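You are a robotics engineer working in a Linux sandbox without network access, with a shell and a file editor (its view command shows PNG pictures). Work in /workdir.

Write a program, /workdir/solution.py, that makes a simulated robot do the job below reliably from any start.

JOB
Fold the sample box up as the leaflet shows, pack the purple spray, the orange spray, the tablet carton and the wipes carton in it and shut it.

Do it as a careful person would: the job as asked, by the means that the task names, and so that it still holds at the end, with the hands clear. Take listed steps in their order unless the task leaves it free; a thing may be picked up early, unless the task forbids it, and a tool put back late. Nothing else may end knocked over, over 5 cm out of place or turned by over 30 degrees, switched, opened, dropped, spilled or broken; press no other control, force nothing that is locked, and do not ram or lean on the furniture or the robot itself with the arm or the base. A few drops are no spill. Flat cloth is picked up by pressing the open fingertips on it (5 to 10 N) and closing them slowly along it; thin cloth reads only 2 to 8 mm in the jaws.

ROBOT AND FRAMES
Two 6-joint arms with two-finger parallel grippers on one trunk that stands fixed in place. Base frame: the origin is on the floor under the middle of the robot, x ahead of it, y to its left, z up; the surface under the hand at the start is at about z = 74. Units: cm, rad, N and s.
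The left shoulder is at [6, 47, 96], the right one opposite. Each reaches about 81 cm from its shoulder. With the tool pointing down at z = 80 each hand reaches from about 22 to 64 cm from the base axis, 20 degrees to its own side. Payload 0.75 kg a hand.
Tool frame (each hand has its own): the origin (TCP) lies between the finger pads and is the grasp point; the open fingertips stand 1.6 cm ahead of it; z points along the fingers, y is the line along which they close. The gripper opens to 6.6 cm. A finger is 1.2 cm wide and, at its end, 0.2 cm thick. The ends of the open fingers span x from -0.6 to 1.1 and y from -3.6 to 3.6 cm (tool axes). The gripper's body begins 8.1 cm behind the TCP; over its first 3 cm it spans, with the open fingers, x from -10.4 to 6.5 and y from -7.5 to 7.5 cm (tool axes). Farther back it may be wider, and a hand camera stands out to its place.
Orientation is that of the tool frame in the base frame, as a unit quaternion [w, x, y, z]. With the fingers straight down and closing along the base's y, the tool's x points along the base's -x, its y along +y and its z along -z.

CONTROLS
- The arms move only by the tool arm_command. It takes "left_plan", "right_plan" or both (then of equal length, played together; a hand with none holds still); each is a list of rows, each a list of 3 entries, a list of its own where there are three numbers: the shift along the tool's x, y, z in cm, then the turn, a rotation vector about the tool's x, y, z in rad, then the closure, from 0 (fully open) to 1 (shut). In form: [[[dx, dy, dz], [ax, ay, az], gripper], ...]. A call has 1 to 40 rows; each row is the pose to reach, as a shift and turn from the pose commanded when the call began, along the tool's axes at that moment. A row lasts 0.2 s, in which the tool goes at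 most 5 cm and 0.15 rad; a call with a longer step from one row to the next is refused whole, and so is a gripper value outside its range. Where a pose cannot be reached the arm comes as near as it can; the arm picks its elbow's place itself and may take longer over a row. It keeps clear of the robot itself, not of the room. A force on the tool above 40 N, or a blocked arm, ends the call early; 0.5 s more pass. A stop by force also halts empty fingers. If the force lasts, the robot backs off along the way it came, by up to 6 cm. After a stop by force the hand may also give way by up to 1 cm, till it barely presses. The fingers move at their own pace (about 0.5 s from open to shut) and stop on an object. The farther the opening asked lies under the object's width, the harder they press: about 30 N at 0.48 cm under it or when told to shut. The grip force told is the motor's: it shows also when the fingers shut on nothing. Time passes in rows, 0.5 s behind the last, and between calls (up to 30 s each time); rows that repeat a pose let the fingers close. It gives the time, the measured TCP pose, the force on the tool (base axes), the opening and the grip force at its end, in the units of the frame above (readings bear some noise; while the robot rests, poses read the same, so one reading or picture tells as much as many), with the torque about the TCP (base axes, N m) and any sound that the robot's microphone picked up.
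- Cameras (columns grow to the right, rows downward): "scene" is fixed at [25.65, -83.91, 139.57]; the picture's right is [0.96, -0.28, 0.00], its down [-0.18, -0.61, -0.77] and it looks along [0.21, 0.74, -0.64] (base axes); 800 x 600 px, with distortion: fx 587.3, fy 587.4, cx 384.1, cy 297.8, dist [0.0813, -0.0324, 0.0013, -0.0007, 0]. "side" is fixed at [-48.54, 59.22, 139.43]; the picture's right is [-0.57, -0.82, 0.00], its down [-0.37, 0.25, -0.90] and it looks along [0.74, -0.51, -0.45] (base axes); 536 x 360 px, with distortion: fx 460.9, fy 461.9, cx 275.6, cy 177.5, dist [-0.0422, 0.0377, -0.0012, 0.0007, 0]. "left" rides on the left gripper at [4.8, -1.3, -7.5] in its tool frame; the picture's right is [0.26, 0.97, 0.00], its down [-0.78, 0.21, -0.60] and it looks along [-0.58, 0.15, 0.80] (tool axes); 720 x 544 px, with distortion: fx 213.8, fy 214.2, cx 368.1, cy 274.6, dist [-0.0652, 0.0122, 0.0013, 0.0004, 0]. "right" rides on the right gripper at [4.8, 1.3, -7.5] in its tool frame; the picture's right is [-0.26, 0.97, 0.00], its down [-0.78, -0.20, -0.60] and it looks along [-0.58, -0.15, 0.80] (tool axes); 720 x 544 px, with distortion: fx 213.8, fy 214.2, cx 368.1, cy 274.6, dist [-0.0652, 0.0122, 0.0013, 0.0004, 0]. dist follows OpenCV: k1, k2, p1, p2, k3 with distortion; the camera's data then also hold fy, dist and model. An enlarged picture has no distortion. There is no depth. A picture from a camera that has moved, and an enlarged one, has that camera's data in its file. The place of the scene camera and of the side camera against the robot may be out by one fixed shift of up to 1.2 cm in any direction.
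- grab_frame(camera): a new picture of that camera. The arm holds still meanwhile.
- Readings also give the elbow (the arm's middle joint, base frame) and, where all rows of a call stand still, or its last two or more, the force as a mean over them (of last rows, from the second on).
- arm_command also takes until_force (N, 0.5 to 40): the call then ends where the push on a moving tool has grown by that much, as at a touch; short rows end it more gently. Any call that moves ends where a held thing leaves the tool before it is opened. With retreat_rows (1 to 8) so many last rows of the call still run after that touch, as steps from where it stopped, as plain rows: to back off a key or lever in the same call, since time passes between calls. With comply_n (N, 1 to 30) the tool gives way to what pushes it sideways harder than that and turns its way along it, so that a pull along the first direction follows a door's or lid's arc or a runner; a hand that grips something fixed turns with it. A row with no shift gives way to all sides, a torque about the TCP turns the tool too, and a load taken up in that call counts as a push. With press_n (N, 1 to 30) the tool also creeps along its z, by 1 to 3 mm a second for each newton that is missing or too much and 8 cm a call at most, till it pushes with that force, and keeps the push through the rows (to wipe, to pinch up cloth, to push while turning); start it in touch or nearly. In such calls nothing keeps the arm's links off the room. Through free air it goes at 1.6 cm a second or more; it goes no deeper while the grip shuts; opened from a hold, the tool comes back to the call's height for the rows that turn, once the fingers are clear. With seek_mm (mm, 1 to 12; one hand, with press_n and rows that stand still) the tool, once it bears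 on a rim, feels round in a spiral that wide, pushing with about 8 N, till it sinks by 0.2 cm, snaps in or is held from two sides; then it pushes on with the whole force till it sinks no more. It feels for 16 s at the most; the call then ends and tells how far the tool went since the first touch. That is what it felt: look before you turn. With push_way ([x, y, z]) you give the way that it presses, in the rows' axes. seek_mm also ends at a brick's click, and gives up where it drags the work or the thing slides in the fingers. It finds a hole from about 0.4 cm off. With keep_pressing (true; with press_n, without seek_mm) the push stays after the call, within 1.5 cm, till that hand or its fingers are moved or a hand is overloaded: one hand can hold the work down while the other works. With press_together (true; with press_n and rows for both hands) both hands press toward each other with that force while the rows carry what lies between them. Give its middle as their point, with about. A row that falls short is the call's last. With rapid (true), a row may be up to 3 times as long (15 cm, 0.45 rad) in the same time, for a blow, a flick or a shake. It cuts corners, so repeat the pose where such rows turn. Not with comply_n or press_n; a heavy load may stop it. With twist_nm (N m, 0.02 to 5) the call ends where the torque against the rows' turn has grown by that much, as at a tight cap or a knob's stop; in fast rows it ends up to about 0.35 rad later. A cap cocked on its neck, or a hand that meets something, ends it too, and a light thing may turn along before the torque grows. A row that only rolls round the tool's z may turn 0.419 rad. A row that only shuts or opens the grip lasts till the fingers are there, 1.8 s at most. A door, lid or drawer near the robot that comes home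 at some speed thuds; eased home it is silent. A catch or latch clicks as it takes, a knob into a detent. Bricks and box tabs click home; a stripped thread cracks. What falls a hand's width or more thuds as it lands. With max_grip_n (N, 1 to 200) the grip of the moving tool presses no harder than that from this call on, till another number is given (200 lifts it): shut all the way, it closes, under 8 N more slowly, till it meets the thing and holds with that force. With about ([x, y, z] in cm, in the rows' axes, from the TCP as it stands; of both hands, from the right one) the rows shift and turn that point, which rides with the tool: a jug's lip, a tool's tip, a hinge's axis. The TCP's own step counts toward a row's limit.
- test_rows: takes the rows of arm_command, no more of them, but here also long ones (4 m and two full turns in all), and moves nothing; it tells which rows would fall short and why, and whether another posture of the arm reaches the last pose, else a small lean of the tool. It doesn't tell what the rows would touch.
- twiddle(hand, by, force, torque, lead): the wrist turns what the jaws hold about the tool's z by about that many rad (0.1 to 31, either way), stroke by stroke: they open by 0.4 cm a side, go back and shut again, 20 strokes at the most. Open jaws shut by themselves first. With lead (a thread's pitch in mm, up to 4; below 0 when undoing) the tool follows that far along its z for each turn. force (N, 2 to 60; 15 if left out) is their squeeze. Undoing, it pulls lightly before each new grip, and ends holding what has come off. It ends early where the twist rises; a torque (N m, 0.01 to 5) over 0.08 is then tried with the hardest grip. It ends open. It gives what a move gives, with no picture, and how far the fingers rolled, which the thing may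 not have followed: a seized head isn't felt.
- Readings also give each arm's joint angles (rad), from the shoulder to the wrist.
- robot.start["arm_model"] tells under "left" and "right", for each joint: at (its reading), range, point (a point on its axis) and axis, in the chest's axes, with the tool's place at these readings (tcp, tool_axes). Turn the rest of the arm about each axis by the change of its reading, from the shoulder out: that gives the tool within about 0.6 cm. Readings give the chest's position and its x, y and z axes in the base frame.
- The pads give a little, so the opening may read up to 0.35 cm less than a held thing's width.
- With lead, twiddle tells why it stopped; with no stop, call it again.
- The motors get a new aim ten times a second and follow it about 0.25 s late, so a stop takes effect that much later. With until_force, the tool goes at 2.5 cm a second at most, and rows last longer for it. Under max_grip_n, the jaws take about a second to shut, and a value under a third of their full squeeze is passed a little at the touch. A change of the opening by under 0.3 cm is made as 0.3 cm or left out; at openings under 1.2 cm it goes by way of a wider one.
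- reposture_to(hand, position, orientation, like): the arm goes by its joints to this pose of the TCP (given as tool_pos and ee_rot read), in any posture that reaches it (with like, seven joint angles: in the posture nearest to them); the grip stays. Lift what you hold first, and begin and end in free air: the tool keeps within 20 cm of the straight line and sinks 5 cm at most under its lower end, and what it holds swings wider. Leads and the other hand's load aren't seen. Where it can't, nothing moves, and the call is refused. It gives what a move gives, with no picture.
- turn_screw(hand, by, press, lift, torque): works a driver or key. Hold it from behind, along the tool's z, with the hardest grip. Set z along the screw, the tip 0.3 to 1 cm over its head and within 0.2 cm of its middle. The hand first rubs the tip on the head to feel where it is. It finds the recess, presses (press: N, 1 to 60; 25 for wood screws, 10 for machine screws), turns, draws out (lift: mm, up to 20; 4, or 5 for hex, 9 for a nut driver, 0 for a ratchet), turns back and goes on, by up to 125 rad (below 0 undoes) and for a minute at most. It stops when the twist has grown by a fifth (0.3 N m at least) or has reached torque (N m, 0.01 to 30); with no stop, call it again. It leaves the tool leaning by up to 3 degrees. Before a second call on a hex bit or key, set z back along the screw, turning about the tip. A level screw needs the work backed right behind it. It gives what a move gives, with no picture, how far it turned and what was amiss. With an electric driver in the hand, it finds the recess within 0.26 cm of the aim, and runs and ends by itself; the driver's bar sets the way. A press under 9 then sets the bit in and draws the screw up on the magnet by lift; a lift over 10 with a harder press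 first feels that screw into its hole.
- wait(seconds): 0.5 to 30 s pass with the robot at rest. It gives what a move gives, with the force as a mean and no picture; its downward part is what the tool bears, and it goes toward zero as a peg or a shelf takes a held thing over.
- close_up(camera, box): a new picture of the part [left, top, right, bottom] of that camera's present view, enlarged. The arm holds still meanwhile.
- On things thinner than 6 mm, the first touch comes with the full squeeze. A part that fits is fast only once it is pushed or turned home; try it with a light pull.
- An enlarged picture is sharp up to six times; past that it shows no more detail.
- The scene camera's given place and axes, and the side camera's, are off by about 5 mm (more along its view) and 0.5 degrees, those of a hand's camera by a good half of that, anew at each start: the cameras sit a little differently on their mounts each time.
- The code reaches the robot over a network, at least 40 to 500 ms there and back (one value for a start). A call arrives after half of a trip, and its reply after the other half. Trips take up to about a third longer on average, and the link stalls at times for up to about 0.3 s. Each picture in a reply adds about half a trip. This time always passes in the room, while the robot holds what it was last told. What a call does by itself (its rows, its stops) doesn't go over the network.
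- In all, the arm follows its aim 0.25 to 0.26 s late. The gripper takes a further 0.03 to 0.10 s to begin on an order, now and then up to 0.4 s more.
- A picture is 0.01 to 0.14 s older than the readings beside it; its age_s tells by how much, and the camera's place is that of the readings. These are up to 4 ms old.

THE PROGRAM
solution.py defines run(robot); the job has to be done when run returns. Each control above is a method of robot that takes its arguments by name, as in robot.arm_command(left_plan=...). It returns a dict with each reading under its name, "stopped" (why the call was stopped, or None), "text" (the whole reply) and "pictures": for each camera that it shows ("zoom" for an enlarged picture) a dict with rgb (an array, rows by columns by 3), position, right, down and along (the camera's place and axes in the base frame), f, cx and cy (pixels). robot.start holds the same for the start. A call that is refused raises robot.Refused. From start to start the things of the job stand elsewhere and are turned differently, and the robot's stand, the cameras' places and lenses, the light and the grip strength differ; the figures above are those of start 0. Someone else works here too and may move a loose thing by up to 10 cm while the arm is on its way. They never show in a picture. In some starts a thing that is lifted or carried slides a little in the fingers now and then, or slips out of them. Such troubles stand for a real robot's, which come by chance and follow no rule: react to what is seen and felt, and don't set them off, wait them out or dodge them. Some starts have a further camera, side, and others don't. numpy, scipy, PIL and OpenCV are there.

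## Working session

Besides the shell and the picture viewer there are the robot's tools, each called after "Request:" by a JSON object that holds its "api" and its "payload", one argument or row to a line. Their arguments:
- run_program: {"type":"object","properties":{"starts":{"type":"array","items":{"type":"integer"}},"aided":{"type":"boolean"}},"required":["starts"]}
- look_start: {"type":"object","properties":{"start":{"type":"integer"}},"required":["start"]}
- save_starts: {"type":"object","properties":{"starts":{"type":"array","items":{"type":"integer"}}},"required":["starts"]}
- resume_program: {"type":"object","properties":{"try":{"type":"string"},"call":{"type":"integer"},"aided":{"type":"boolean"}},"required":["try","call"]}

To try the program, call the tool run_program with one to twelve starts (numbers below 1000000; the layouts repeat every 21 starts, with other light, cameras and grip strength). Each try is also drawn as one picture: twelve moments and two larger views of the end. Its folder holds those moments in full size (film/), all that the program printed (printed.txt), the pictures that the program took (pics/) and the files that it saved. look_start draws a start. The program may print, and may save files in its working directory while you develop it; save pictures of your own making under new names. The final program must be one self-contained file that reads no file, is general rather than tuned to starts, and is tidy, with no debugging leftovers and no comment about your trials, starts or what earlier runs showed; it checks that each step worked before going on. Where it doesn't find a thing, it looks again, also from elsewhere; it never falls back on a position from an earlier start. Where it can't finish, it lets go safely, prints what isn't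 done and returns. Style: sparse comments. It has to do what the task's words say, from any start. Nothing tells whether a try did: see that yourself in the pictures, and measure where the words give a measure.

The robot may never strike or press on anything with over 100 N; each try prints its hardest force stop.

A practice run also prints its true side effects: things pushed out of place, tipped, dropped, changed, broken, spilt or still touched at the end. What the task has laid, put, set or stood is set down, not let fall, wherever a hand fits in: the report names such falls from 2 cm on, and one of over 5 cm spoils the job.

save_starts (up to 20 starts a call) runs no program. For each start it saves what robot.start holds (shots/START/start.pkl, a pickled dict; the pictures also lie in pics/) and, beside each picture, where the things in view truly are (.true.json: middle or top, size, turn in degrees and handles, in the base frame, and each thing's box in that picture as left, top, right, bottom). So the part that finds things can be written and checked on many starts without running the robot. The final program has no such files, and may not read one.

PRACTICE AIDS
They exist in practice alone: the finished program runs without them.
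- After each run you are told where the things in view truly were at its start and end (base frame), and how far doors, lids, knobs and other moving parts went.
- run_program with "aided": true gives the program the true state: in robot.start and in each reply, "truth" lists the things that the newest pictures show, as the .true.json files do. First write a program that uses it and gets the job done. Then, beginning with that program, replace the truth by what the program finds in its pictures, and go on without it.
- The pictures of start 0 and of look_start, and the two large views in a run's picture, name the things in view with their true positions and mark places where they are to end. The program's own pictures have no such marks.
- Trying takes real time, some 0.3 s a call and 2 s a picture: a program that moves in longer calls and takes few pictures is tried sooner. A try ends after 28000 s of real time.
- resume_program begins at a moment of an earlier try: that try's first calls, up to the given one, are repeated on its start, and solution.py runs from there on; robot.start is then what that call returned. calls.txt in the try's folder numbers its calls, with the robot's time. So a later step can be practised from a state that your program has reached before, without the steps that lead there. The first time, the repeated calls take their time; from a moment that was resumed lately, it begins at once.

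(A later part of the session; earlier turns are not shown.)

```bash
cd /workdir; wc -l src/*.py exp/*.py solution.py; cat b.sh; cat src/a_math.py src/b_arm.py
```

```text
    59 src/a_math.py
   209 src/b_arm.py
   157 src/c_box.py
   197 src/f_plan.py
   556 src/g_fold.py
    17 exp/base.py
    81 exp/bot.py
    11 exp/d1.py
    18 exp/e1.py
    25 exp/e10.py
     8 exp/e11.py
    27 exp/e12.py
    10 exp/e13.py
    23 exp/e2.py
    22 exp/e3.py
    26 exp/e4.py
    23 exp/e5.py
    14 exp/e6.py
    20 exp/e7.py
    18 exp/e8.py
    27 exp/e9.py
    31 exp/kin.py
    17 exp/m1.py
     7 exp/m10.py
     6 exp/m11.py
    14 exp/m12.py
    11 exp/m13.py
     6 exp/m14.py
    13 exp/m15.py
    20 exp/m16.py
    16 exp/m17.py
     7 exp/m2.py
    25 exp/m3.py
    34 exp/m4.py
    20 exp/m5.py
    22 exp/m6.py
     8 exp/m7.py
    19 exp/m8.py
    16 exp/m9.py
    10 exp/raw.py
    36 exp/truth_eyes.py
  1221 solution.py
  3107 total
#!/bin/bash
cd /workdir; cat src/a_math.py src/b_arm.py src/c_box.py src/f_plan.py src/g_fold.py exp/truth_eyes.py "$@" > solution.py
import functools
import itertools
from collections import namedtuple

import cv2
import numpy as np
from scipy.optimize import least_squares
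from scipy.spatial import ConvexHull
from scipy.spatial.transform import Rotation

HANDS = ('left', 'right')
TABLE = 74.0
OPEN = 6.6
EX, EY, UP = np.eye(3)


class Trouble(Exception):
    """A step cannot be done as planned."""


class Stopped(Trouble):
    """A move did not run to its end."""


def unit(v):
    v = np.asarray(v, float)
    return v / np.linalg.norm(v)


def turn(vector):
    return cv2.Rodrigues(np.asarray(vector, float))[0]


def about(axis, degrees):
    return turn(np.asarray(axis, float) * np.radians(degrees))


def rotvec(R):
    return Rotation.from_matrix(R).as_rotvec()


def frame(z, y):
    z = unit(z)
    y = unit(y - z * (y @ z))
    return np.column_stack([np.cross(y, z), y, z])


def sind(a):
    return np.sin(np.radians(a))


def cosd(a):
    return np.cos(np.radians(a))


def wrap(degrees, period=360):
    return (degrees + period / 2) % period - period / 2


# ---------------------------------------------------------------- arms

Pose = namedtuple('Pose', 'p R w push', defaults=(OPEN, (0, 0, 0)))
PRESSED = 7.5
TIP_Z, TIP_X, TIP_HALF, TIP_THICK, FACE_LEAN = 1.6, 0.25, 0.58, 0.2, 0.1


def tip_pose(point, R, w, side=0, push=(0, 0, 0)):
    """Pose that puts the lowest corner of a fingertip (side -1 or 1; 0: between them) at point."""
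    x = TIP_X - TIP_HALF * np.clip(R[2, 0] / 0.05, -1, 1)
    return Pose(point - R @ [x, side * (w / 2 + TIP_THICK), TIP_Z], R, w, push)


def blend(a, b, f):
    return Pose(a.p + (b.p - a.p) * f, a.R @ turn(rotvec(a.R.T @ b.R) * f), a.w + (b.w - a.w) * f,
                np.add(a.push, np.subtract(b.push, a.push) * f))


def between(start, way, step, swing):
    """The poses of way with as many put between that no step is longer than step and swing."""
    rows = []
    for goal in way:
        n = max(np.linalg.norm(goal.p - start.p) / step, np.linalg.norm(rotvec(start.R.T @ goal.R)) / swing,
                np.linalg.norm(np.subtract(goal.push, start.push)) / 5, abs(goal.w - start.w) / 1.5, 1)
        n = int(np.ceil(n - 1e-6))
        rows += [blend(start, goal, (i + 1) / n) for i in range(n)]
        start = goal
    return rows


class Arm:
    """Kinematics of one arm, its calibration, and what its soft joints have to be told."""
    UPPER, CRANK, FORE, HAND = np.hypot(30, 6), np.arctan2(6, 30), 30.0, 20.0
    LOW = np.array([-3.054, -1.815, 0.035, -3.054, -1.832, -3.054])
    HIGH = np.array([3.054, 1.221, 3.106, 3.054, 2.199, 3.054])
    PLAY = np.array([3.5, 22, 10.5, 3.8, 6.3, 5.0]) / 1000
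    STIFF = np.array([200, 200, 420, 100, 150, 20])
    FELT = np.array([0.3, 2.8, 2.1])

    def __init__(self, hand):
        self.hand = hand
        self.side = 1 if hand == 'left' else -1
        self.base = np.array([6.0, 47.0 * self.side, 96.0])
        self.sign = np.array([-self.side, 1, 1, -self.side, 1, -self.side])
        self.calibrate(np.zeros(12))
        self.q = self.goal = self.want = self.told = None
        self.trail = []
        self.lag = np.zeros(6)

    def calibrate(self, errors):
        """errors: joint offsets (rad), shift (cm) and tilt (rad) of the arm's foot."""
        self.offsets, self.shift, self.tilt = errors[:6], errors[6:9], turn(errors[9:12])

    def chain(self, q):
        a = q * self.sign
        R1 = turn(UP * a[0])
        elbow = self.base + R1 @ [np.sin(a[1] + self.CRANK), 0, np.cos(a[1] + self.CRANK)] * self.UPPER
        R3 = R1 @ turn(EY * (a[1] + a[2]))
        wrist = elbow + R3[:, 2] * self.FORE
        R4 = R3 @ turn(UP * a[3])
        R = R4 @ turn(EY * a[4]) @ turn(UP * a[5])
        axes = np.array([UP, R1[:, 1], R1[:, 1], R3[:, 2], R4[:, 1], R[:, 2]]) * self.sign[:, None]
        return wrist + R[:, 2] * self.HAND, R, axes, np.array([self.base, self.base, elbow, wrist, wrist, wrist])

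    def place(self, q):
        """Where the tool truly is at these joint readings."""
        p, R = self.chain(q + self.offsets)[:2]
        return self.base + self.shift + self.tilt @ (p - self.base), self.tilt @ R

    def solve(self, p, R):
        """Joint readings that truly put the tool there (nan out of reach); takes stacks of poses."""
        R = self.tilt.T @ R
        x, y, z = np.moveaxis((p - self.shift - self.base) @ self.tilt - R[..., 2] * self.HAND, -1, 0)
        c = (x * x + y * y + z * z - self.UPPER ** 2 - self.FORE ** 2) / (2 * self.UPPER * self.FORE)
        bend, waist = np.arccos(np.where(np.abs(c) <= 1, c, np.nan)), np.arctan2(y, x)
        rise = np.arctan2(np.hypot(x, y), z) - np.arctan2(self.FORE * np.sin(bend), self.UPPER + self.FORE * c)
        cw, sw, cf, sf = np.cos(waist), np.sin(waist), np.cos(rise + bend), np.sin(rise + bend)
        forearm = np.stack([cw * cf, sw * cf, -sf, -sw, cw, 0 * cw, cw * sf, sw * sf, cf], -1)
        M = forearm.reshape(x.shape + (3, 3)) @ R
        q = [waist, rise - self.CRANK, bend + self.CRANK, np.arctan2(M[..., 1, 2], M[..., 0, 2]),
             np.arccos(np.clip(M[..., 2, 2], -1, 1)), np.arctan2(M[..., 2, 1], -M[..., 2, 0])]
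        return np.stack(q, -1) * self.sign - self.offsets

    def slack(self, q):
        """How far (rad) the joints are from their stops and from a straight wrist."""
        room = np.minimum(np.minimum(q - self.LOW, self.HIGH - q).min(-1), q[..., 4] - 0.3)
        return np.nan_to_num(room, nan=-1.0)

    def sag(self, q):
        _, R, axes, _ = self.chain(q)
        hand = axes @ np.cross(UP, R[:, 2])
        upper, fore = np.sin(q[1] + self.CRANK), np.sin(q[1] + q[2])
        return np.array([0, 21 * upper + 12.5 * fore, 5.5 * fore, 8 * hand[3], 5 * hand[4], 0]) / 1000

    def reading(self, q, ways, push):
        """The force that would be read, friction and all, while the joints move those ways; takes stacks."""
        waist, shoulder, elbow = np.moveaxis(100 * self.FELT * (self.sign * ways)[..., :3], -1, 0)
        heading, a, b = q[..., 0] * self.sign[0], q[..., 1] + self.CRANK, q[..., 1] + q[..., 2]
        r, z = self.UPPER * np.sin(a) + self.FORE * np.sin(b), self.UPPER * np.cos(a) + self.FORE * np.cos(b)
        size = self.FORE * self.UPPER * np.sin(a - b)
        out, round_ = (elbow * r - shoulder * self.FORE * np.sin(b)) / size, waist / r
        force = [out * np.cos(heading) - round_ * np.sin(heading), out * np.sin(heading) + round_ * np.cos(heading),
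                 (elbow * z - shoulder * self.FORE * np.cos(b)) / size]
        return np.linalg.norm(np.stack(force, -1) + push, axis=-1)

    def aim(self, pose):
        """The pose to command next, allowing for sag, friction and the push that is wanted."""
        q = self.solve(pose.p, pose.R)
        if self.slack(q) < 0:
            raise Trouble(f'the {self.hand} arm cannot reach {np.round(pose.p)}')
        p, R, axes, points = self.chain(q)
        give = np.cross(axes, p + R[:, 2] * TIP_Z - points) @ pose.push / 100 / self.STIFF
        sag, play = self.sag(q), self.PLAY.copy()
        play[1] = 0.009 + 0.6 * max(sag[1], 0.012)
        moving = np.abs(q - self.goal) > 0.001
        if np.linalg.norm(pose.push) > PRESSED:
            # friction fades in a joint that stands still against something
            self.lag = np.clip((q - self.goal) / 0.002, -1, 1)
            moving[:] = True
        else:
            self.lag[moving] = np.sign(q - self.goal)[moving]
        self.goal[moving] = q[moving]
        self.want = pose
        return self.chain(self.goal + give - sag + play * self.lag)[:2]


class Body:
    """Both arms and the calls that move them."""

    def __init__(self, robot):
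        self.robot = robot
        self.arm = {h: Arm(h) for h in HANDS}
        self.clicks = 0
        self.read(robot.start)

    def read(self, reply):
        self.reply = reply
        self.clicks += sum(line.count('click') for line in reply['text'].splitlines() if line.startswith('heard'))
        for h, arm in self.arm.items():
            arm.q = np.delete(reply[h + '_joint angles'], 2)

    def opening(self, hand):
        return self.reply[hand + '_opening']

    def squeeze(self, hand):
        return self.reply[hand + '_finger_force']

    def pose(self, hand):
        return Pose(*self.arm[hand].place(self.arm[hand].q), self.opening(hand))

    def rezero(self, hand):
        """Command an absolute pose at the arm's present place, since rows count from the last command."""
        arm = self.arm[hand]
        q = np.clip(arm.q - arm.sag(arm.q), arm.LOW + 0.005, arm.HIGH - 0.005)
        p, R = arm.chain(q)[:2]
        try:
            self.read(self.robot.reposture_to(
                hand=hand, position=p.tolist(), like=np.insert(q, 2, 0).tolist(),
                orientation=np.roll(Rotation.from_matrix(R).as_quat(), 1).tolist()))
        except self.robot.Refused:
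            pass
        w = arm.want.w if arm.want else self.opening(hand)
        arm.told, arm.goal, arm.want = (p, R), arm.q.copy(), self.pose(hand)._replace(w=w)
        arm.lag = np.clip((q + arm.sag(q) - arm.q) / arm.PLAY, -1, 1)

    def move(self, ways, step=2.0, swing=0.08, **options):
        """Take each hand through its list of poses."""
        for h in ways:
            if self.arm[h].told is None:
                self.rezero(h)
        rows = {h: between(self.arm[h].want, way + way[-1:] * int(np.linalg.norm(way[-1].push) > PRESSED), step, swing)
                for h, way in ways.items()}
        count = max(map(len, rows.values()))
        for h in ways:
            self.arm[h].trail += rows[h]
        try:
            aims = {h: [(*self.arm[h].aim(r), r.w) for r in rows[h] + rows[h][-1:] * (count - len(rows[h]))]
                    for h in ways}
            while count:
                turned = [max(np.linalg.norm(rotvec(self.arm[h].told[1].T @ aims[h][i][1])) for h in ways)
                          for i in range(min(count, 40))]
                n = next((i for i, angle in enumerate(turned) if angle > 2.6), len(turned))
                self.send({h: aims[h][:n] for h in ways}, options)
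                aims, count = {h: aims[h][n:] for h in ways}, count - n
        except Trouble:
            for h in ways:
                self.arm[h].told = None
            raise

    def send(self, aims, options):
        plans = {}
        for h, rows in aims.items():
            p0, R0 = self.arm[h].told
            plans[h + '_plan'] = [[(R0.T @ (p - p0)).tolist(), rotvec(R0.T @ R).tolist(),
                                   float(np.clip(1 - w / OPEN, 0, 1))] for p, R, w in rows]
        try:
            verdict = self.robot.test_rows(**plans)
            if any('fall short' in key for key in verdict):
                raise Stopped('a move would fall short: ' + verdict['text'])
            self.read(self.robot.arm_command(**plans, **options))
        except self.robot.Refused as why:
            raise Stopped(f'a move was refused: {why}')
        for h in aims: #DEBUG
            if globals().get('FORCES') and np.linalg.norm(self.arm[h].want.push) > 1: print('   F', h, np.round(self.reply[h + '_force']), 'push', round(self.arm[h].want.push[2]), 'off', self.pose(h).p - self.arm[h].want.p, len(aims[h])) #DEBUG
        if self.reply['stopped']:
            raise Stopped(f"{self.reply['stopped'].split(' (the readings')[0].split(';')[0]}, of {len(next(iter(aims.values())))} rows")
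        for h, rows in aims.items():
            self.arm[h].told = rows[-1][:2]
```

```bash
cd /workdir; cat src/c_box.py src/f_plan.py
```

```text
# ---------------------------------------------------------------- the box and the hand as shapes

CARD = 0.3
Panel = namedtuple('Panel', 'parent hinge out outline')


def box_panels():
    """The blank, laid flat: +y is the front, -y the lid; '+' names the side at +x."""
    def whole(half):
        return half + [(-x, y) for x, y in half[::-1]]

    spec = {
        'floor': (None, (0, 0), (0, 0), whole([(9.65, -8.15), (9.65, 8.15)])),
        'front': ('floor', (0, 8.15), (0, 1), whole([(9.7, 8.15), (9.7, 12.95)])),
        'rim': ('front', (0, 12.95), (0, 1), whole([(9.35, 12.95), (9.3, 13.64)])),
        'inner': ('rim', (0, 13.64), (0, 1), whole([(9.3, 13.64), (9.0, 18.2), (6.9, 18.2), (6.8, 18.48),
                                                    (3.8, 18.48), (3.67, 18.2)])),
        'back': ('floor', (0, -8.15), (0, -1), whole([(9.7, -8.15), (9.7, -12.98)])),
        'lid': ('back', (0, -12.98), (0, -1), whole([(9.18, -12.98), (9.18, -28.3)])),
        'flap': ('lid', (0, -28.3), (0, -1), whole([(8.65, -28.3), (7.5, -32.25)])),
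    }
    paired = {
        'side': ('floor', (9.65, 0), (1, 0), [(9.65, -7.83), (14.42, -7.83), (14.42, 7.83), (9.65, 7.83)]),
        'fore ear': ('side', (12, 7.83), (0, 1), [(9.9, 7.83), (14.2, 7.83), (14.2, 11.7), (13.2, 13.72), (9.9, 13.72)]),
        'rear ear': ('side', (12, -7.83), (0, -1),
                     [(9.9, -7.83), (14.2, -7.83), (14.2, -11.45), (13.2, -13.4), (9.9, -13.4)]),
        'wing': ('lid', (9.18, -22), (1, 0), [(9.18, -13.0), (11.5, -15.3), (13.1, -18), (13.1, -26.1), (9.18, -27.6)]),
    }
    for name, (parent, hinge, out, outline) in paired.items():
        for mark, m in (('+', (1, 1)), ('-', (-1, 1))):
            spec[name + mark] = (parent + mark * (parent == 'side'), np.multiply(hinge, m), np.multiply(out, m),
                                 np.multiply(outline, m))
    panels = {}
    for name, (parent, hinge, out, outline) in spec.items():
        outline = np.array(outline, float)
        if cv2.contourArea(outline.astype('f4'), True) < 0:
            outline = outline[::-1]
        panels[name] = Panel(parent, np.array([*hinge, CARD / 2]), np.array([*out, 0.0]),
                             np.column_stack([outline, np.full(len(outline), CARD / 2)]))
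    return panels


def panel_points(panel):
    corners = panel.outline
    points = [np.linspace(a, b, int(np.linalg.norm(b - a) / 0.5) + 1, endpoint=False)
              for a, b in zip(corners, np.roll(corners, -1, 0))]
    low, high = corners.min(0), corners.max(0)
    inside = [(x, y, CARD / 2) for x in np.arange(low[0] + 1, high[0], 1.2) for y in np.arange(low[1] + 1, high[1], 1.2)
              if cv2.pointPolygonTest(corners[:, :2].astype('f4'), (x, y), False) > 0]
    return np.vstack(points + [np.reshape(inside, (-1, 3))])


PANELS = box_panels()
PANEL_POINTS = {name: panel_points(panel) for name, panel in PANELS.items()}
CREASES = [name for name in PANELS if name != 'floor']


@functools.lru_cache(256)
def panel_frames(angles):
    """For each panel (R, t) from the flat blank into the box's frame."""
    frames = {'floor': (np.eye(3), np.zeros(3))}
    for name, angle in zip(CREASES, angles):
        panel = PANELS[name]
        R, t = frames[panel.parent]
        fold = about(np.cross(panel.out, UP), angle)
        frames[name] = (R @ fold, R @ (panel.hinge - fold @ panel.hinge) + t)
    return frames


class Box:
    """Where the box stands and how far each crease is folded (degrees)."""

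    def __init__(self, x, y, yaw, angles=None):
        self.x, self.y, self.yaw = x, y, yaw
        self.angles = dict(angles or dict.fromkeys(CREASES, 0.0))

    @property
    def origin(self):
        return np.array([self.x, self.y, TABLE])

    @property
    def R(self):
        return about(UP, self.yaw)

    def world(self, points):
        return np.asarray(points) @ self.R.T + self.origin

    def local(self, points):
        return (np.asarray(points) - self.origin) @ self.R

    def poses(self, poses):
        R = self.R
        return [Pose(R @ a.p + self.origin, R @ a.R, a.w, R @ a.push) for a in poses]

    def folded(self, change):
        return Box(self.x, self.y, self.yaw, {**self.angles, **change})

    def frames(self):
        return panel_frames(tuple(self.angles[name] for name in CREASES))

    def at(self, name, flat):
        R, t = self.frames[name]
        return np.asarray(flat) @ R.T + t

    def points(self, names=PANELS):
        return np.vstack([self.at(name, PANEL_POINTS[name]) for name in names])

    def top(self):
        return self.points()[:, 2].max()


def block(xs, ys, zs):
    return np.array(list(itertools.product(xs, ys, zs)), float)


FINGER = np.vstack([block((TIP_X - TIP_HALF, TIP_X + TIP_HALF), (0, TIP_THICK), (TIP_Z,)),
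                    block((-2.6, 2.4), (0.55, 2.45), (-3.8,)), block((-2.95, 2.85), (0.7, 2.7), (-5.3,)),
                    block((-2.0, 2.0), (0.9, 2.8), (-7.8,))])
HOUSING = [block((-1.9, 1.9), (-7.6, 7.6), (-7.7, -10.3)), block((-3.4, 3.4), (-7.6, 7.6), (-9.8, -10.3)),
           block((1.8, 6.5), (-2.7, 2.7), (-7.3, -9.9)), block((-4.2, 3.2), (-3.6, 3.6), (-9.0, -23.0)),
           np.vstack([block((-10.2,), (-2.4, 2.4), (-9.8,)), block((-11.4,), (-2.4, 2.4), (-12.2,)),
                      block((-7.4, -4.0), (-2.4, 2.4), (-14.2,)), block((-4.0,), (-2.4, 2.4), (-11.5,))])]
FINGER_FACES = ConvexHull(FINGER).equations
HOUSING_FACES = [ConvexHull(part).equations for part in HOUSING]
HOUSING_POINTS = np.vstack(HOUSING)
HOUSING_CLOUD = np.unique([(a + b) / 2 for part in HOUSING for a in part for b in part], axis=0)


def finger_corners(w):
    one = FINGER + [0, w / 2, 0]
    return np.vstack([one, one * [1, -1, 1]])


def finger_gap(pose, points):
    """About how far the nearest of the points is from the fingers (below 0: inside)."""
    local = (points - pose.p) @ pose.R
    local[:, 1] = np.abs(local[:, 1]) - pose.w / 2
    return (local @ FINGER_FACES[:, :3].T + FINGER_FACES[:, 3]).max(1).min(initial=99)


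def housing_gap(pose, points):
    local = (points - pose.p) @ pose.R
    local = local[(local[:, 2] < -2) & (np.abs(local[:, :2]) < 16).all(1)]
    return min((local @ faces[:, :3].T + faces[:, 3]).max(1).min(initial=99) for faces in HOUSING_FACES)


def hands_gap(a, b):
    """About how far two hands are from each other."""
    gaps = []
    for one, other in ((a, b), (b, a)):
        points = np.vstack([finger_corners(one.w), HOUSING_CLOUD]) @ one.R.T + one.p
        gaps += [housing_gap(other, points), finger_gap(other, points)]
    return min(gaps)


# ---------------------------------------------------------------- choosing and reaching a way to work

Option = namedtuple('Option', 'cost poses folds touches pin args team held', defaults=([], None, None, None, None))
Choice = namedtuple('Choice', 'hand option hold shift')
PLATFORM_X, PLATFORM_TOP = 18.3, 87.0
WORK_X, WORK_Y = 58.0, -44.0
LEANS = (0, 12, -12, 24, -24, 34, -34, 42, -42)
DOWN = frame(-UP, EY)


def other(hand):
    return HANDS[hand == 'left']


def attitudes(leans):
    """(lean, orientation) of a hand that points down, leaning and spun every way."""
    return [(lean, about([cosd(heading), sind(heading), 0], lean) @ about(UP, spin) @ DOWN) for lean in leans
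            for heading in range(0, 360 if lean else 1, 45) for spin in range(0, 360, 45)]


def hand_corners(pose):
    return np.vstack([finger_corners(pose.w), HOUSING_POINTS]) @ pose.R.T + pose.p


def shifted(pose, by):
    return pose._replace(p=pose.p + by, push=(0, 0, 0))


def lifted(pose, height):
    """The pose raised till no part of the hand is lower than height."""
    return shifted(pose, UP * max(0.0, height - hand_corners(pose)[:, 2].min()))


def standing(point, R, w=0.0):
    """The pose whose fingertips just stand on point."""
    pose = Pose(point - R @ [TIP_X, 0, TIP_Z], R, w)
    return shifted(pose, UP * (point[2] - (finger_corners(w) @ R[2]).min() - pose.p[2]))


class Planner:
    """Picks the hands, their leans and, if need be, a better place for the box; takes the hands there."""

    def __init__(self, body):
        self.body = body
        self.box = self.home = self.table_edge = None
        self.things, self.platform = np.zeros((0, 3)), PLATFORM_X
        self.caution, self.failed, self.nudge = 0.0, [], dict.fromkeys(HANDS, 0.0)

    def clear_height(self):
        return max(self.box.top, 4.0) + 2.5

    def hover(self, pose):
        return lifted(pose, self.clear_height())

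    def clears_box(self, option):
        others = [n for n in PANELS if n not in option.touches]
        steps = list(zip(option.poses, option.folds))
        for pose, folds in (steps[0], steps[-1]):
            steps += [(blend(pose, self.hover(pose), f), folds) for f in (0.25, 0.5, 0.75)]
        for pose, folds in steps:
            box = self.box.folded(folds)
            raised = box.points(others)
            if ((HOUSING_POINTS @ pose.R[2]).min() + pose.p[2] < 1.3 or housing_gap(pose, box.points()) < 0.8
                    or finger_gap(pose, raised[raised[:, 2] > 0.5]) < 0.3):
                return False
        return True

    def in_room(self, points):
        """Whether the points stay over the near part of the table or over ground that the blank has covered."""
        X, Y, height = self.home.local(points).T
        x, y = points[:, 0] - 0.4 * height, points[:, 1] + 1.3 * height
        return (((x < WORK_X) & (y > WORK_Y)) | ((X - 0.4 * height < 15.5) & (Y + 1.3 * height > -33.5) & (y > WORK_Y - 4))).all()

    def clears_room(self, poses):
        for pose in poses:
            corners = hand_corners(pose)
            if not self.in_room(corners):
                return False
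            if len(self.things) and min(housing_gap(pose, self.things), finger_gap(pose, self.things)) < 0.5:
                return False
        return True

    def strain(self, hand, poses, shifts):
        """For each shift of the poses, how near the arm comes to its stops and to a stop by force (inf: beyond)."""
        arm = self.body.arm[hand]
        p, push = np.array([a.p for a in poses]) + shifts[:, None], np.array([a.push for a in poses], float)
        q = arm.solve(p, np.broadcast_to([a.R for a in poses], p.shape + (3,)))
        slack, steps = arm.slack(q).min(1), np.diff(q, axis=1)
        ways = np.clip(steps / 0.015, -1, 1)
        peak = np.hstack([arm.reading(q[:, :-1], ways, np.minimum(np.abs(push[:-1]), np.abs(push[1:])) * np.sign(push[1:])),
                          arm.reading(q[:, 1:], ways, push[1:]),
                          arm.reading(q[:, [0, -1]], np.array([0, 1, -1, 0, 0.5, 0]), 0)]).max(1) + self.caution
        cost = (np.maximum(0.25 - slack, 0) * 6) ** 2 + (np.maximum(peak - 27, 0) / 4.0) ** 3
        return np.where((slack > 0.06) & (np.abs(steps) < 2.0).all((1, 2)) & (peak < 38 + self.caution), cost, np.inf)

    def peak(self, hand, poses): #DEBUG
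        arm = self.body.arm[hand]; q = arm.solve(np.array([a.p for a in poses]), np.array([a.R for a in poses])) #DEBUG
        return arm.reading(q[1:], np.clip(np.diff(q, axis=0) / 0.002, -1, 1), np.array([a.push for a in poses[1:]])).max() #DEBUG

    def places(self):
        """Shifts of the box that keep it on ground that it has covered or toward the robot."""
        points = self.box.world(self.box.points()[::3])
        shifts = [np.zeros(3)]
        for x, y in itertools.product(np.arange(-15, 13, 1.5), range(-12, 13, 2)):
            shift = np.array([x, y, 0.0])
            if (np.hypot(x, y) > 1 and self.in_room(points + shift) and self.box.x + x > self.table_edge + 5
                    and points[:, 0].min() + x > 12 and points[:, 1].max() + y < max(self.home.y + 20, 12)):
                if not len(self.things) or np.linalg.norm(
                        (points + shift)[:, None, :2] - self.things[::4, :2], axis=2).min() > 1.2:
                    shifts.append(shift)
        return np.array(shifts)

    def ranked(self, hand, options, shifts, toll):
        """(cost for each shift, option, its poses in the room) of the options in reach, the cheapest first."""
        found = []
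        for option in options:
            placed = self.box.poses([self.hover(option.poses[0]), *option.poses, self.hover(option.poses[-1])])
            cost = option.cost + toll + self.strain(hand, placed, shifts)
            cost += 3 * sum(hand == who and np.trace(R.T @ option.poses[0].R) > 2.97 for who, R in self.failed)
            if option.pin is not None:
                cost[self.box.world(option.pin)[0] + shifts[:, 0] < self.table_edge + 1] = np.inf
            if np.isfinite(cost.min()):
                corners = np.vstack([hand_corners(pose) for pose in placed])
                cost[corners[corners[:, 2] < PLATFORM_TOP, 0].min(initial=99) + shifts[:, 0] < self.platform] = np.inf
            if np.isfinite(cost.min()):
                found.append((cost, option, placed))
        return sorted(found, key=lambda entry: entry[0].min())

    def choose(self, options, hands=HANDS, holds=(), may_shift=True):
        """The best way to do one of the options, with the other hand at one of the holds if any are given."""
        shifts = self.places() if may_shift else np.zeros((1, 3))
        toll = np.where(shifts.any(1), 1.5 + 0.15 * np.linalg.norm(shifts, axis=1), 0)
        pairs, verdicts = [], {}
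        for hand in hands:
            work = self.ranked(hand, options, shifts, toll)
            rest = self.ranked(other(hand), holds, shifts, 0) if holds and work else [(0 * toll, None, [])]
            costs = np.array([b[0] for b in rest]).reshape(-1, len(shifts))
            pairs += [(least, hand, a, b) for a in work for b, least in zip(rest, (a[0] + costs).min(1)) if least < np.inf]

        def usable(option):
            if id(option) not in verdicts:
                verdicts[id(option)] = option is None or self.clears_box(option)
            return verdicts[id(option)]

        best, choice, patience = np.inf, None, 4000
        for least, hand, (cost, option, placed), (more, hold, held) in sorted(pairs, key=lambda pair: pair[0]):
            if least >= best or not patience:
                break
            if hold and hold.team != option.team or not (usable(option) and usable(hold)):
                continue
            patience -= 1
            if hold and any(hands_gap(a, b) < 2.0 for b in held[:2] for a in placed[:option.held][::-1]):
                continue
            cost = cost + more
            for k in np.argsort(cost)[:30]:
                if cost[k] < best and self.clears_room([shifted(a, shifts[k]) for a in placed + held]):
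                    best, choice = cost[k], Choice(hand, option, hold, shifts[k])
        if not choice:
            raise Trouble('no hand can get there')
        return choice

    def go(self, hand, poses, **options):
        """Move through poses that are given in the box's frame."""
        self.body.move({hand: [a._replace(p=a.p + UP * self.nudge[hand]) for a in self.box.poses(poses)]}, **options)

    def route(self, hand, goal):
        """A way to a pose in free air, by the joints and over the box."""
        arm = self.body.arm[hand]
        height = TABLE + (self.clear_height() if self.box else 15.0) - 0.3
        start = lifted(self.body.pose(hand), height)
        a, b = arm.solve(start.p, start.R), arm.solve(goal.p, goal.R)
        if min(arm.slack(a), arm.slack(b)) < 0:
            raise Trouble(f'the {hand} arm cannot get over the box')
        steps = np.linspace(0, 1, int(np.abs(b - a).max() / 0.12) + 2)[1:-1]
        return [start] + [lifted(Pose(*arm.place(a + (b - a) * f), start.w + (goal.w - start.w) * f), height)
                          for f in steps] + [goal]

    def travel(self, hand, goal):
        self.body.rezero(hand)
        self.body.arm[hand].trail, self.nudge[hand] = [], 0.0
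        self.body.move({hand: self.route(hand, goal)}, step=2.6, swing=0.085)
        self.body.arm[hand].trail = []

    def park(self, hand):
        goal = Pose(np.array([27.0, 36.0 * self.body.arm[hand].side, 98.0]), DOWN)
        if np.linalg.norm(self.body.pose(hand).p - goal.p) > 3:
            self.travel(hand, goal)

    def come_over(self, hand, pose):
        """Bring the hand over a pose that is given in the box's frame; the other one makes way if need be."""
        goal = self.box.poses([self.hover(pose)])[0]
        there = self.body.pose(other(hand))
        if min(hands_gap(a, there) for a in self.route(hand, goal)) < 2.0:
            self.park(other(hand))
        self.travel(hand, goal)
```

```bash
cd /workdir; sed -n 1,300p src/g_fold.py
```

```text
# ---------------------------------------------------------------- folding

PIN_FORCE, HOLD_FORCE, MOST_TILT = 22.0, 18.0, 46.0
YIELD, SET = 15.0, 0.62
FRONT_CHAIN = ['front', 'rim', 'inner']
LID_NAMES = ['back', 'lid', 'flap', 'wing+', 'wing-', 'rear ear+', 'rear ear-'] #DEBUG
LOCKED = {'front': 90.0, 'rim': 79.0, 'inner': 100.0}


def rest_of(bent):
    """Where a crease comes to rest after it has been bent that far."""
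    return SET * max(bent - YIELD, 0)


class Section:
    """A cut across a chain of parallel creases: s runs outward from the first one, h up from the table."""

    def __init__(self, chain, along, lean, side):
        self.chain, self.along, self.lean, self.side = chain, along, lean, side
        panel = PANELS[chain[0]]
        self.out = panel.out
        self.axis = np.cross(self.out, UP)
        self.foot = panel.hinge * [1, 1, 0] + self.axis * along
        last = PANEL_POINTS[chain[-1]] - self.foot
        self.lengths = np.diff([(PANELS[name].hinge - self.foot) @ self.out for name in chain]
                               + [(last[np.abs(last @ self.axis) < 0.8] @ self.out).max()])

    def faces(self, angles):
        """Points (panel, face, place along it, s and h) on the outer and the inner face of each panel."""
        a = np.cumsum([angles[name] for name in self.chain])
        ways, normals = np.column_stack([cosd(a), sind(a)]), np.column_stack([-sind(a), cosd(a)])
        spans = ways * self.lengths[:, None]
        middles = (np.cumsum(spans, 0) - spans + [0, CARD / 2])[:, None] + np.linspace(0, 1, 49)[:, None] * spans[:, None]
        return np.stack([middles + normals[:, None] * face for face in (-CARD / 2, CARD / 2)], 1)

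    def place(self, tip, tilt, w, force=0.0, finger=-1):
        """The pose with the inner (-1) or the outer (1) fingertip at tip."""
        R = about(self.axis, tilt) @ about(self.out, self.lean) @ frame(-UP, self.out * self.side)
        return tip_pose(self.foot + self.out * tip[0] + UP * tip[1], R, w, finger * self.side, -UP * force)

    @staticmethod
    def reach(points, tip, tilt):
        """How far points are from the inner fingertip along the jaws and up the finger."""
        s, h = (np.reshape(points, (-1, 2)) - tip).T
        return s * cosd(tilt) + h * sind(tilt), h * cosd(tilt) - s * sind(tilt)

    def width(self, points, tip, tilt):
        """The opening at which the outer finger touches."""
        across, up = self.reach(points, tip, tilt)
        return (across - TIP_THICK - FACE_LEAN * np.maximum(up, 0))[up > -0.05].max(initial=0)


class Stroke(Section):
    """One finger pins the panel beside a crease; the other takes the flap's edge and the hand rolls over the pin."""
    LEVEL = -3.6

    def __init__(self, box, chain, goal, along, lean=0, side=1):
        super().__init__(chain, along, lean, side)
        self.name, self.start = chain[0], box.angles[chain[0]]
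        faces = self.faces(box.angles)
        self.flat = self.start < 7
        self.pin = np.array([max(self.width(faces, [0, CARD], self.LEVEL) + 0.45 - OPEN, -4.6), CARD])
        self.course = self.plan_course(max(goal, self.start + 2.0))
        self.bent = self.course[-1][0]

    def plan_course(self, goal):
        """(fold, tilt, opening) such that the edge never has to slide up the finger."""
        depth = self.reach(self.faces({self.name: self.start})[0, 0, -1], self.pin, self.LEVEL)[1][0]
        course, tilt = [], self.LEVEL
        for angle in np.linspace(self.start, goal, int((goal - self.start) / 4) + 2):
            faces = self.faces({self.name: angle})[0]
            span = faces[0, -1] - self.pin
            left = depth * np.interp(angle - self.start, (0, 50), (1, 0.85))
            sticking = np.degrees(np.arctan2(span[1], span[0]) - np.arcsin(min(left / np.hypot(*span), 1)))
            if sticking > (31 if self.flat else 40 + 9 * (angle > 105)):
                break
            tilt = min(max(tilt, sticking, angle - 85), MOST_TILT)
            across, up = self.reach(faces, self.pin, tilt)
            if course and (across + FACE_LEAN * up)[up > 0].min(initial=9) < 0.5:
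                break
            course.append((angle, tilt, self.width(faces, self.pin, tilt)))
        return course

    def pose(self, tilt, w, force=0.0, inward=0.0):
        return self.place(self.pin, tilt, w)._replace(push=-UP * force - self.out * inward)

    def pressed(self, angle, tilt, w, tighter=0.0):
        """The push is least while the hand rolls far over, where the arm's friction adds most to it."""
        pose = self.pose(tilt, w, np.interp(angle, (70, 110), (PIN_FORCE - 1, 17)), np.interp(angle, (20, 90), (3, 1.5)))
        return pose._replace(w=w - tighter)

    def way_out(self, w):
        tilt = self.course[-1][1]
        if self.bent < 100:
            return [self.pose(tilt, min(w + more, OPEN), 12) for more in (0.3, 0.6, 0.9)]
        return [self.pose(tilt, max(w, 4.0), 10), self.pose(min(tilt, 26), OPEN, 6)]

    def option(self, cost, lean, side):
        self.lean, self.side = lean, side
        keys = [(self.start, self.LEVEL, OPEN), self.course[len(self.course) // 2], self.course[-1]]
        return Option(cost, [self.pressed(*key) for key in keys] + self.way_out(self.course[-1][2])[-1:],
                      [{self.name: a} for a in [key[0] for key in keys] + [max(rest_of(self.bent), self.start)]],
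                      self.chain, self.foot + self.out * self.pin[0], (self.along, lean, side))


class Prise(Section):
    """The outer finger, leaning back like a ramp, slips under the front flap and lifts it."""
    TILT, DEPTH, RAMP = -40, 1.6, 54

    def __init__(self, along, lean, side):
        super().__init__(FRONT_CHAIN, along, lean, side)
        self.states = [{'front': a, 'rim': min(a / 2, 12), 'inner': min(a / 2, 12)} for a in np.linspace(7, 58, 13)]
        tips = [np.array([11.2, 0.15]), np.array([9.3, 0.15])]
        for state in self.states:
            steep = max(sum(state.values()), self.RAMP)
            tips.append(self.faces(state)[-1, 0, -1] - self.DEPTH * np.array([cosd(steep), sind(steep)]) + [0.16, -0.13])
        self.poses = [self.place(tip, self.TILT, 5.0, finger=1) for tip in tips]
        self.states = [{}, {}] + self.states

    def option(self, cost, team):
        keys = [0, 1, 8, -1]
        return Option(cost, [self.poses[k] for k in keys], [self.states[k] for k in keys], FRONT_CHAIN, None, self, team=team)


class Roll(Section):
    """The inner finger takes the inner wall over; the outer one follows behind the front wall, at the gap."""
    # front fold, top fold, tilt, depth, gap, push
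    KEYS = [(55, 25, -26, 1.6, -9, 6), (86, 34, -22, 1.5, -9, 6), (85, 64, -16, 1.3, 0.6, 12), (84, 95, -10, 1.2, 0.6, 13),
            (86, 122, -4, 1.2, 0.3, 14), (89, 150, 5, 1.2, 0, 8), (91, 180, 5, 1.2, 0, 0)]

    def __init__(self, box, along, lean, side):
        super().__init__(FRONT_CHAIN, along, lean, side)
        front, top = box.angles['front'], box.angles['rim'] + box.angles['inner']
        keys = [(front, top, -26, 1.5, -9, 0)] + [key for key in self.KEYS if key[0] + key[1] > front + top + 15]
        self.poses, self.states = [], []
        for f in np.linspace(0, len(keys) - 1, 5 * len(keys) - 4):
            front, top, tilt, depth, gap, push = [np.interp(f, range(len(keys)), column) for column in zip(*keys)]
            state = {'front': front, 'rim': min(0.75 * top, 90), 'inner': max(0.25 * top, top - 90)}
            faces, steep = self.faces(state), max(front + top, 112 + tilt)
            tip = faces[-1, 0, -1] - depth * np.array([cosd(steep), sind(steep)]) - [TIP_THICK * (steep > 180), 0]
            pose = self.place(tip, tilt, np.clip(self.width(faces, tip, tilt) + gap, 0.3, OPEN))
            self.poses.append(pose._replace(push=push * (UP * cosd(steep) - self.out * sind(steep))))
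            self.states.append(state)
        self.poses.insert(0, shifted(self.poses[0], self.out * 1.2))
        self.states.insert(0, self.states[0])

    def option(self, cost):
        keys = [0, *range(6, len(self.poses), 5)]
        return Option(cost, [self.poses[k] for k in keys], [self.states[k] for k in keys],
                      FRONT_CHAIN + ['fore ear+', 'fore ear-'], None, self)


def lid_state(total):
    back = np.interp(total, (50, 100), (50, 90)) if total > 50 else total
    return {'back': back, 'lid': total - back}


class Lift:
    """The hand takes a wing, which pivots between the fingertips, and draws the back wall up by it."""

    def __init__(self, box, mark, side, top, tilt):
        self.args, wing, sign = (mark, side, top, tilt), 'wing' + mark, int(mark + '1')
        self.states, self.poses = [], []
        for f in np.linspace(0, 1, 19):
            state = {'back': box.angles['back'] * (1 - f) + top * f, 'lid': box.angles['lid'] * (1 - f) + 3 * f}
            point = box.folded(state).at(wing, [11.3 * sign, -19.8, CARD / 2])
            R = about(-EX, tilt * f - 10 * (1 - f)) @ frame(-UP, EX * side)
            outward = UP * sind(state['back']) - EY * cosd(state['back'])
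            self.states.append(state)
            self.poses.append(Pose(point - R @ [TIP_X, 0, TIP_Z], R, 0.0, 2 * outward))

    def option(self, cost):
        keys = [0, 9, 18, 10]
        return Option(cost, [self.poses[k]._replace(w=2.5 * (k in (0, 10))) for k in keys], [self.states[k] for k in keys],
                      ['wing' + self.args[0]], None, self.args, team=self.args[2])


class Push(Section):
    """Shut fingers take the lid over from behind."""
    HELD, AJAR, TUCKED = 150, 162.5, 168.5

    def __init__(self, box, lean, side, tilt):
        super().__init__(['back', 'lid'], 0, lean, side)
        self.tilt, self.lid = tilt, box.angles['lid']
        self.totals = np.linspace(box.angles['back'] + self.lid - 9, self.HELD, 30)
        self.first = shifted(self.pose(self.totals[0]), self.out * 3.0)

    def state(self, total):
        lid = max(lid_state(total)['lid'], self.lid)
        return {'back': total - lid, 'lid': lid}

    def pose(self, total, force=0.0):
        tilt = np.interp(total, (50, 110), (self.tilt, -32))
        steep, depth = max(total, 112 + tilt), np.interp(total, (40, 95), (3.8, 3.0))
        tip = self.faces(self.state(total))[1, 0, -1] - depth * np.array([cosd(steep), sind(steep)])
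        return self.place(tip + [0.2 * sind(steep), 0], tilt, 0.0)._replace(
            push=force * (UP * cosd(total) - self.out * sind(total)))

    def option(self, cost):
        keys = [self.totals[0], 75, 110, self.HELD, self.TUCKED, 180]
        return Option(cost, [self.first] + [self.pose(a) for a in keys], [{}] + [self.state(a) for a in keys],
                      ['lid', 'flap'], None, self, held=-2)


def tuck_pose(R, y, z):
    """The pose whose shut fingertips reach in as far as y and down to z."""
    pose = standing(np.array([0, y, z]), R)
    tips = finger_corners(0)[finger_corners(0)[:, 2] > 0] @ R.T + pose.p
    return shifted(pose, EY * (y - tips[:, 1].min()))


def ear_pose(box, ear, angle, R, gap=0.0):
    """The pose in which the shut fingers touch an ear from outside when it stands at that angle."""
    panel, there = PANELS[ear], box.folded({ear: angle})
    point = there.at(ear, [np.sign(panel.hinge[0]) * 12.55, panel.hinge[1] + panel.out[1] * 4.2, 0])
    outward = -there.frames[ear][0][:, 2]
    pose = standing(point, R)
    tip = finger_corners(0)[finger_corners(0)[:, 2] > 0] @ R.T + pose.p
    upper = finger_corners(0)[finger_corners(0)[:, 2] == FINGER[4, 2]] @ R.T + pose.p
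    part = 1.5 / np.maximum(upper[:, 2] - tip[:, 2], 1.5)
    shape = np.vstack([tip, tip + (upper - tip) * part[:, None]])
    return shifted(pose, outward * (gap - ((shape - point) @ outward).min()))


class Folder:
    def __init__(self, planner, eyes):
        self.plan, self.eyes, self.body = planner, eyes, planner.body
        self.chosen = (None, DOWN)

    def prepare(self, make_options, hands=HANDS, make_holds=list):
        """Choose how to work, move the box if that helps, come over the place and look once more."""
        for _ in range(4):
            choice = self.plan.choose(make_options(), hands, make_holds())
            if choice.shift.any():
                self.drag(choice.shift)
                continue
            before, self.chosen = self.plan.box, (choice.hand, choice.option.poses[0].R)
            if choice.hold:
                self.plan.come_over(other(choice.hand), choice.hold.poses[0])
            else:
                self.plan.park(other(choice.hand))
            self.plan.come_over(choice.hand, choice.option.poses[0])
            if choice.hold:
                self.plan.come_over(other(choice.hand), choice.hold.poses[0])
            self.eyes.look(choice.hand)
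            if np.linalg.norm(self.plan.box.origin - before.origin) < 1.0:
                return choice
        raise Trouble('the box does not stay where it is put')

    def attempt(self, action, *args):
        """Do a step; if a move in it is stopped, get both hands clear and look again."""
        try:
            return action(*args)
        except Stopped as why:
            print(why)
            self.plan.platform += 0.6 * ("robot's body" in str(why))
            self.plan.caution = min(self.plan.caution + 0.7 * ('passed its limit' in str(why)), 4.0)
            self.plan.failed.append(self.chosen)
            for hand in HANDS:
                self.get_clear(hand)
            self.eyes.look(HANDS[1])

    def get_clear(self, hand):
        """Go back along the way that the hand has come, then up."""
        arm = self.body.arm[hand]
        trail = arm.trail
        for _ in range(4):
            self.body.rezero(hand)
            here = self.body.pose(hand)
            apart = [np.linalg.norm(a.p - here.p) + 10 * np.linalg.norm(rotvec(a.R.T @ here.R)) for a in trail]
            trail = trail[:np.argmin(apart)] if trail else []
            back = [here] + [a._replace(w=max(a.w, here.w), push=np.multiply(a.push, 0.5)) for a in trail[::-2]]
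            arm.trail = []
            try:
                return self.body.move({hand: back + [lifted(back[-1], TABLE + self.plan.clear_height())]})
            except Stopped as why:
                print(why)

    def come_down(self, hand, pose, stop=0.8):
        self.body.arm[hand].trail = []
        self.plan.go(hand, [self.plan.hover(pose), shifted(pose, UP * stop)])

    def holds(self, spots, folds=({},)):
        """Ways to press on the floor with shut fingers."""
        return [Option((lean / 40) ** 2 + 0.2 * rank, [standing(np.array([*spot, CARD]), R)._replace(push=-UP * HOLD_FORCE)]
                       * len(folds), folds, pin=np.array([*spot, 0.0]))
                for rank, spot in enumerate(spots) for lean, R in attitudes((0, 18, 32, 44))]

    def press(self, hand, pose, force):
        """Feel for the card under a pose, then press on it."""
        self.come_down(hand, pose)
        self.plan.go(hand, [pose._replace(push=(0, 0, 0)), pose._replace(push=-UP * 7)], step=0.5)
        miss = self.body.pose(hand).p[2] - self.body.arm[hand].want.p[2]
        if miss > 0.7:
            raise Stopped(f'the {hand} hand has come down on something')
        self.plan.nudge[hand] = np.clip(miss, -0.4, 0.4)
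        self.plan.go(hand, [pose._replace(push=-UP * force)], step=0.5)

    def hold_down(self, choice, force=HOLD_FORCE):
        self.press(other(choice.hand), choice.hold.poses[0], force)
```

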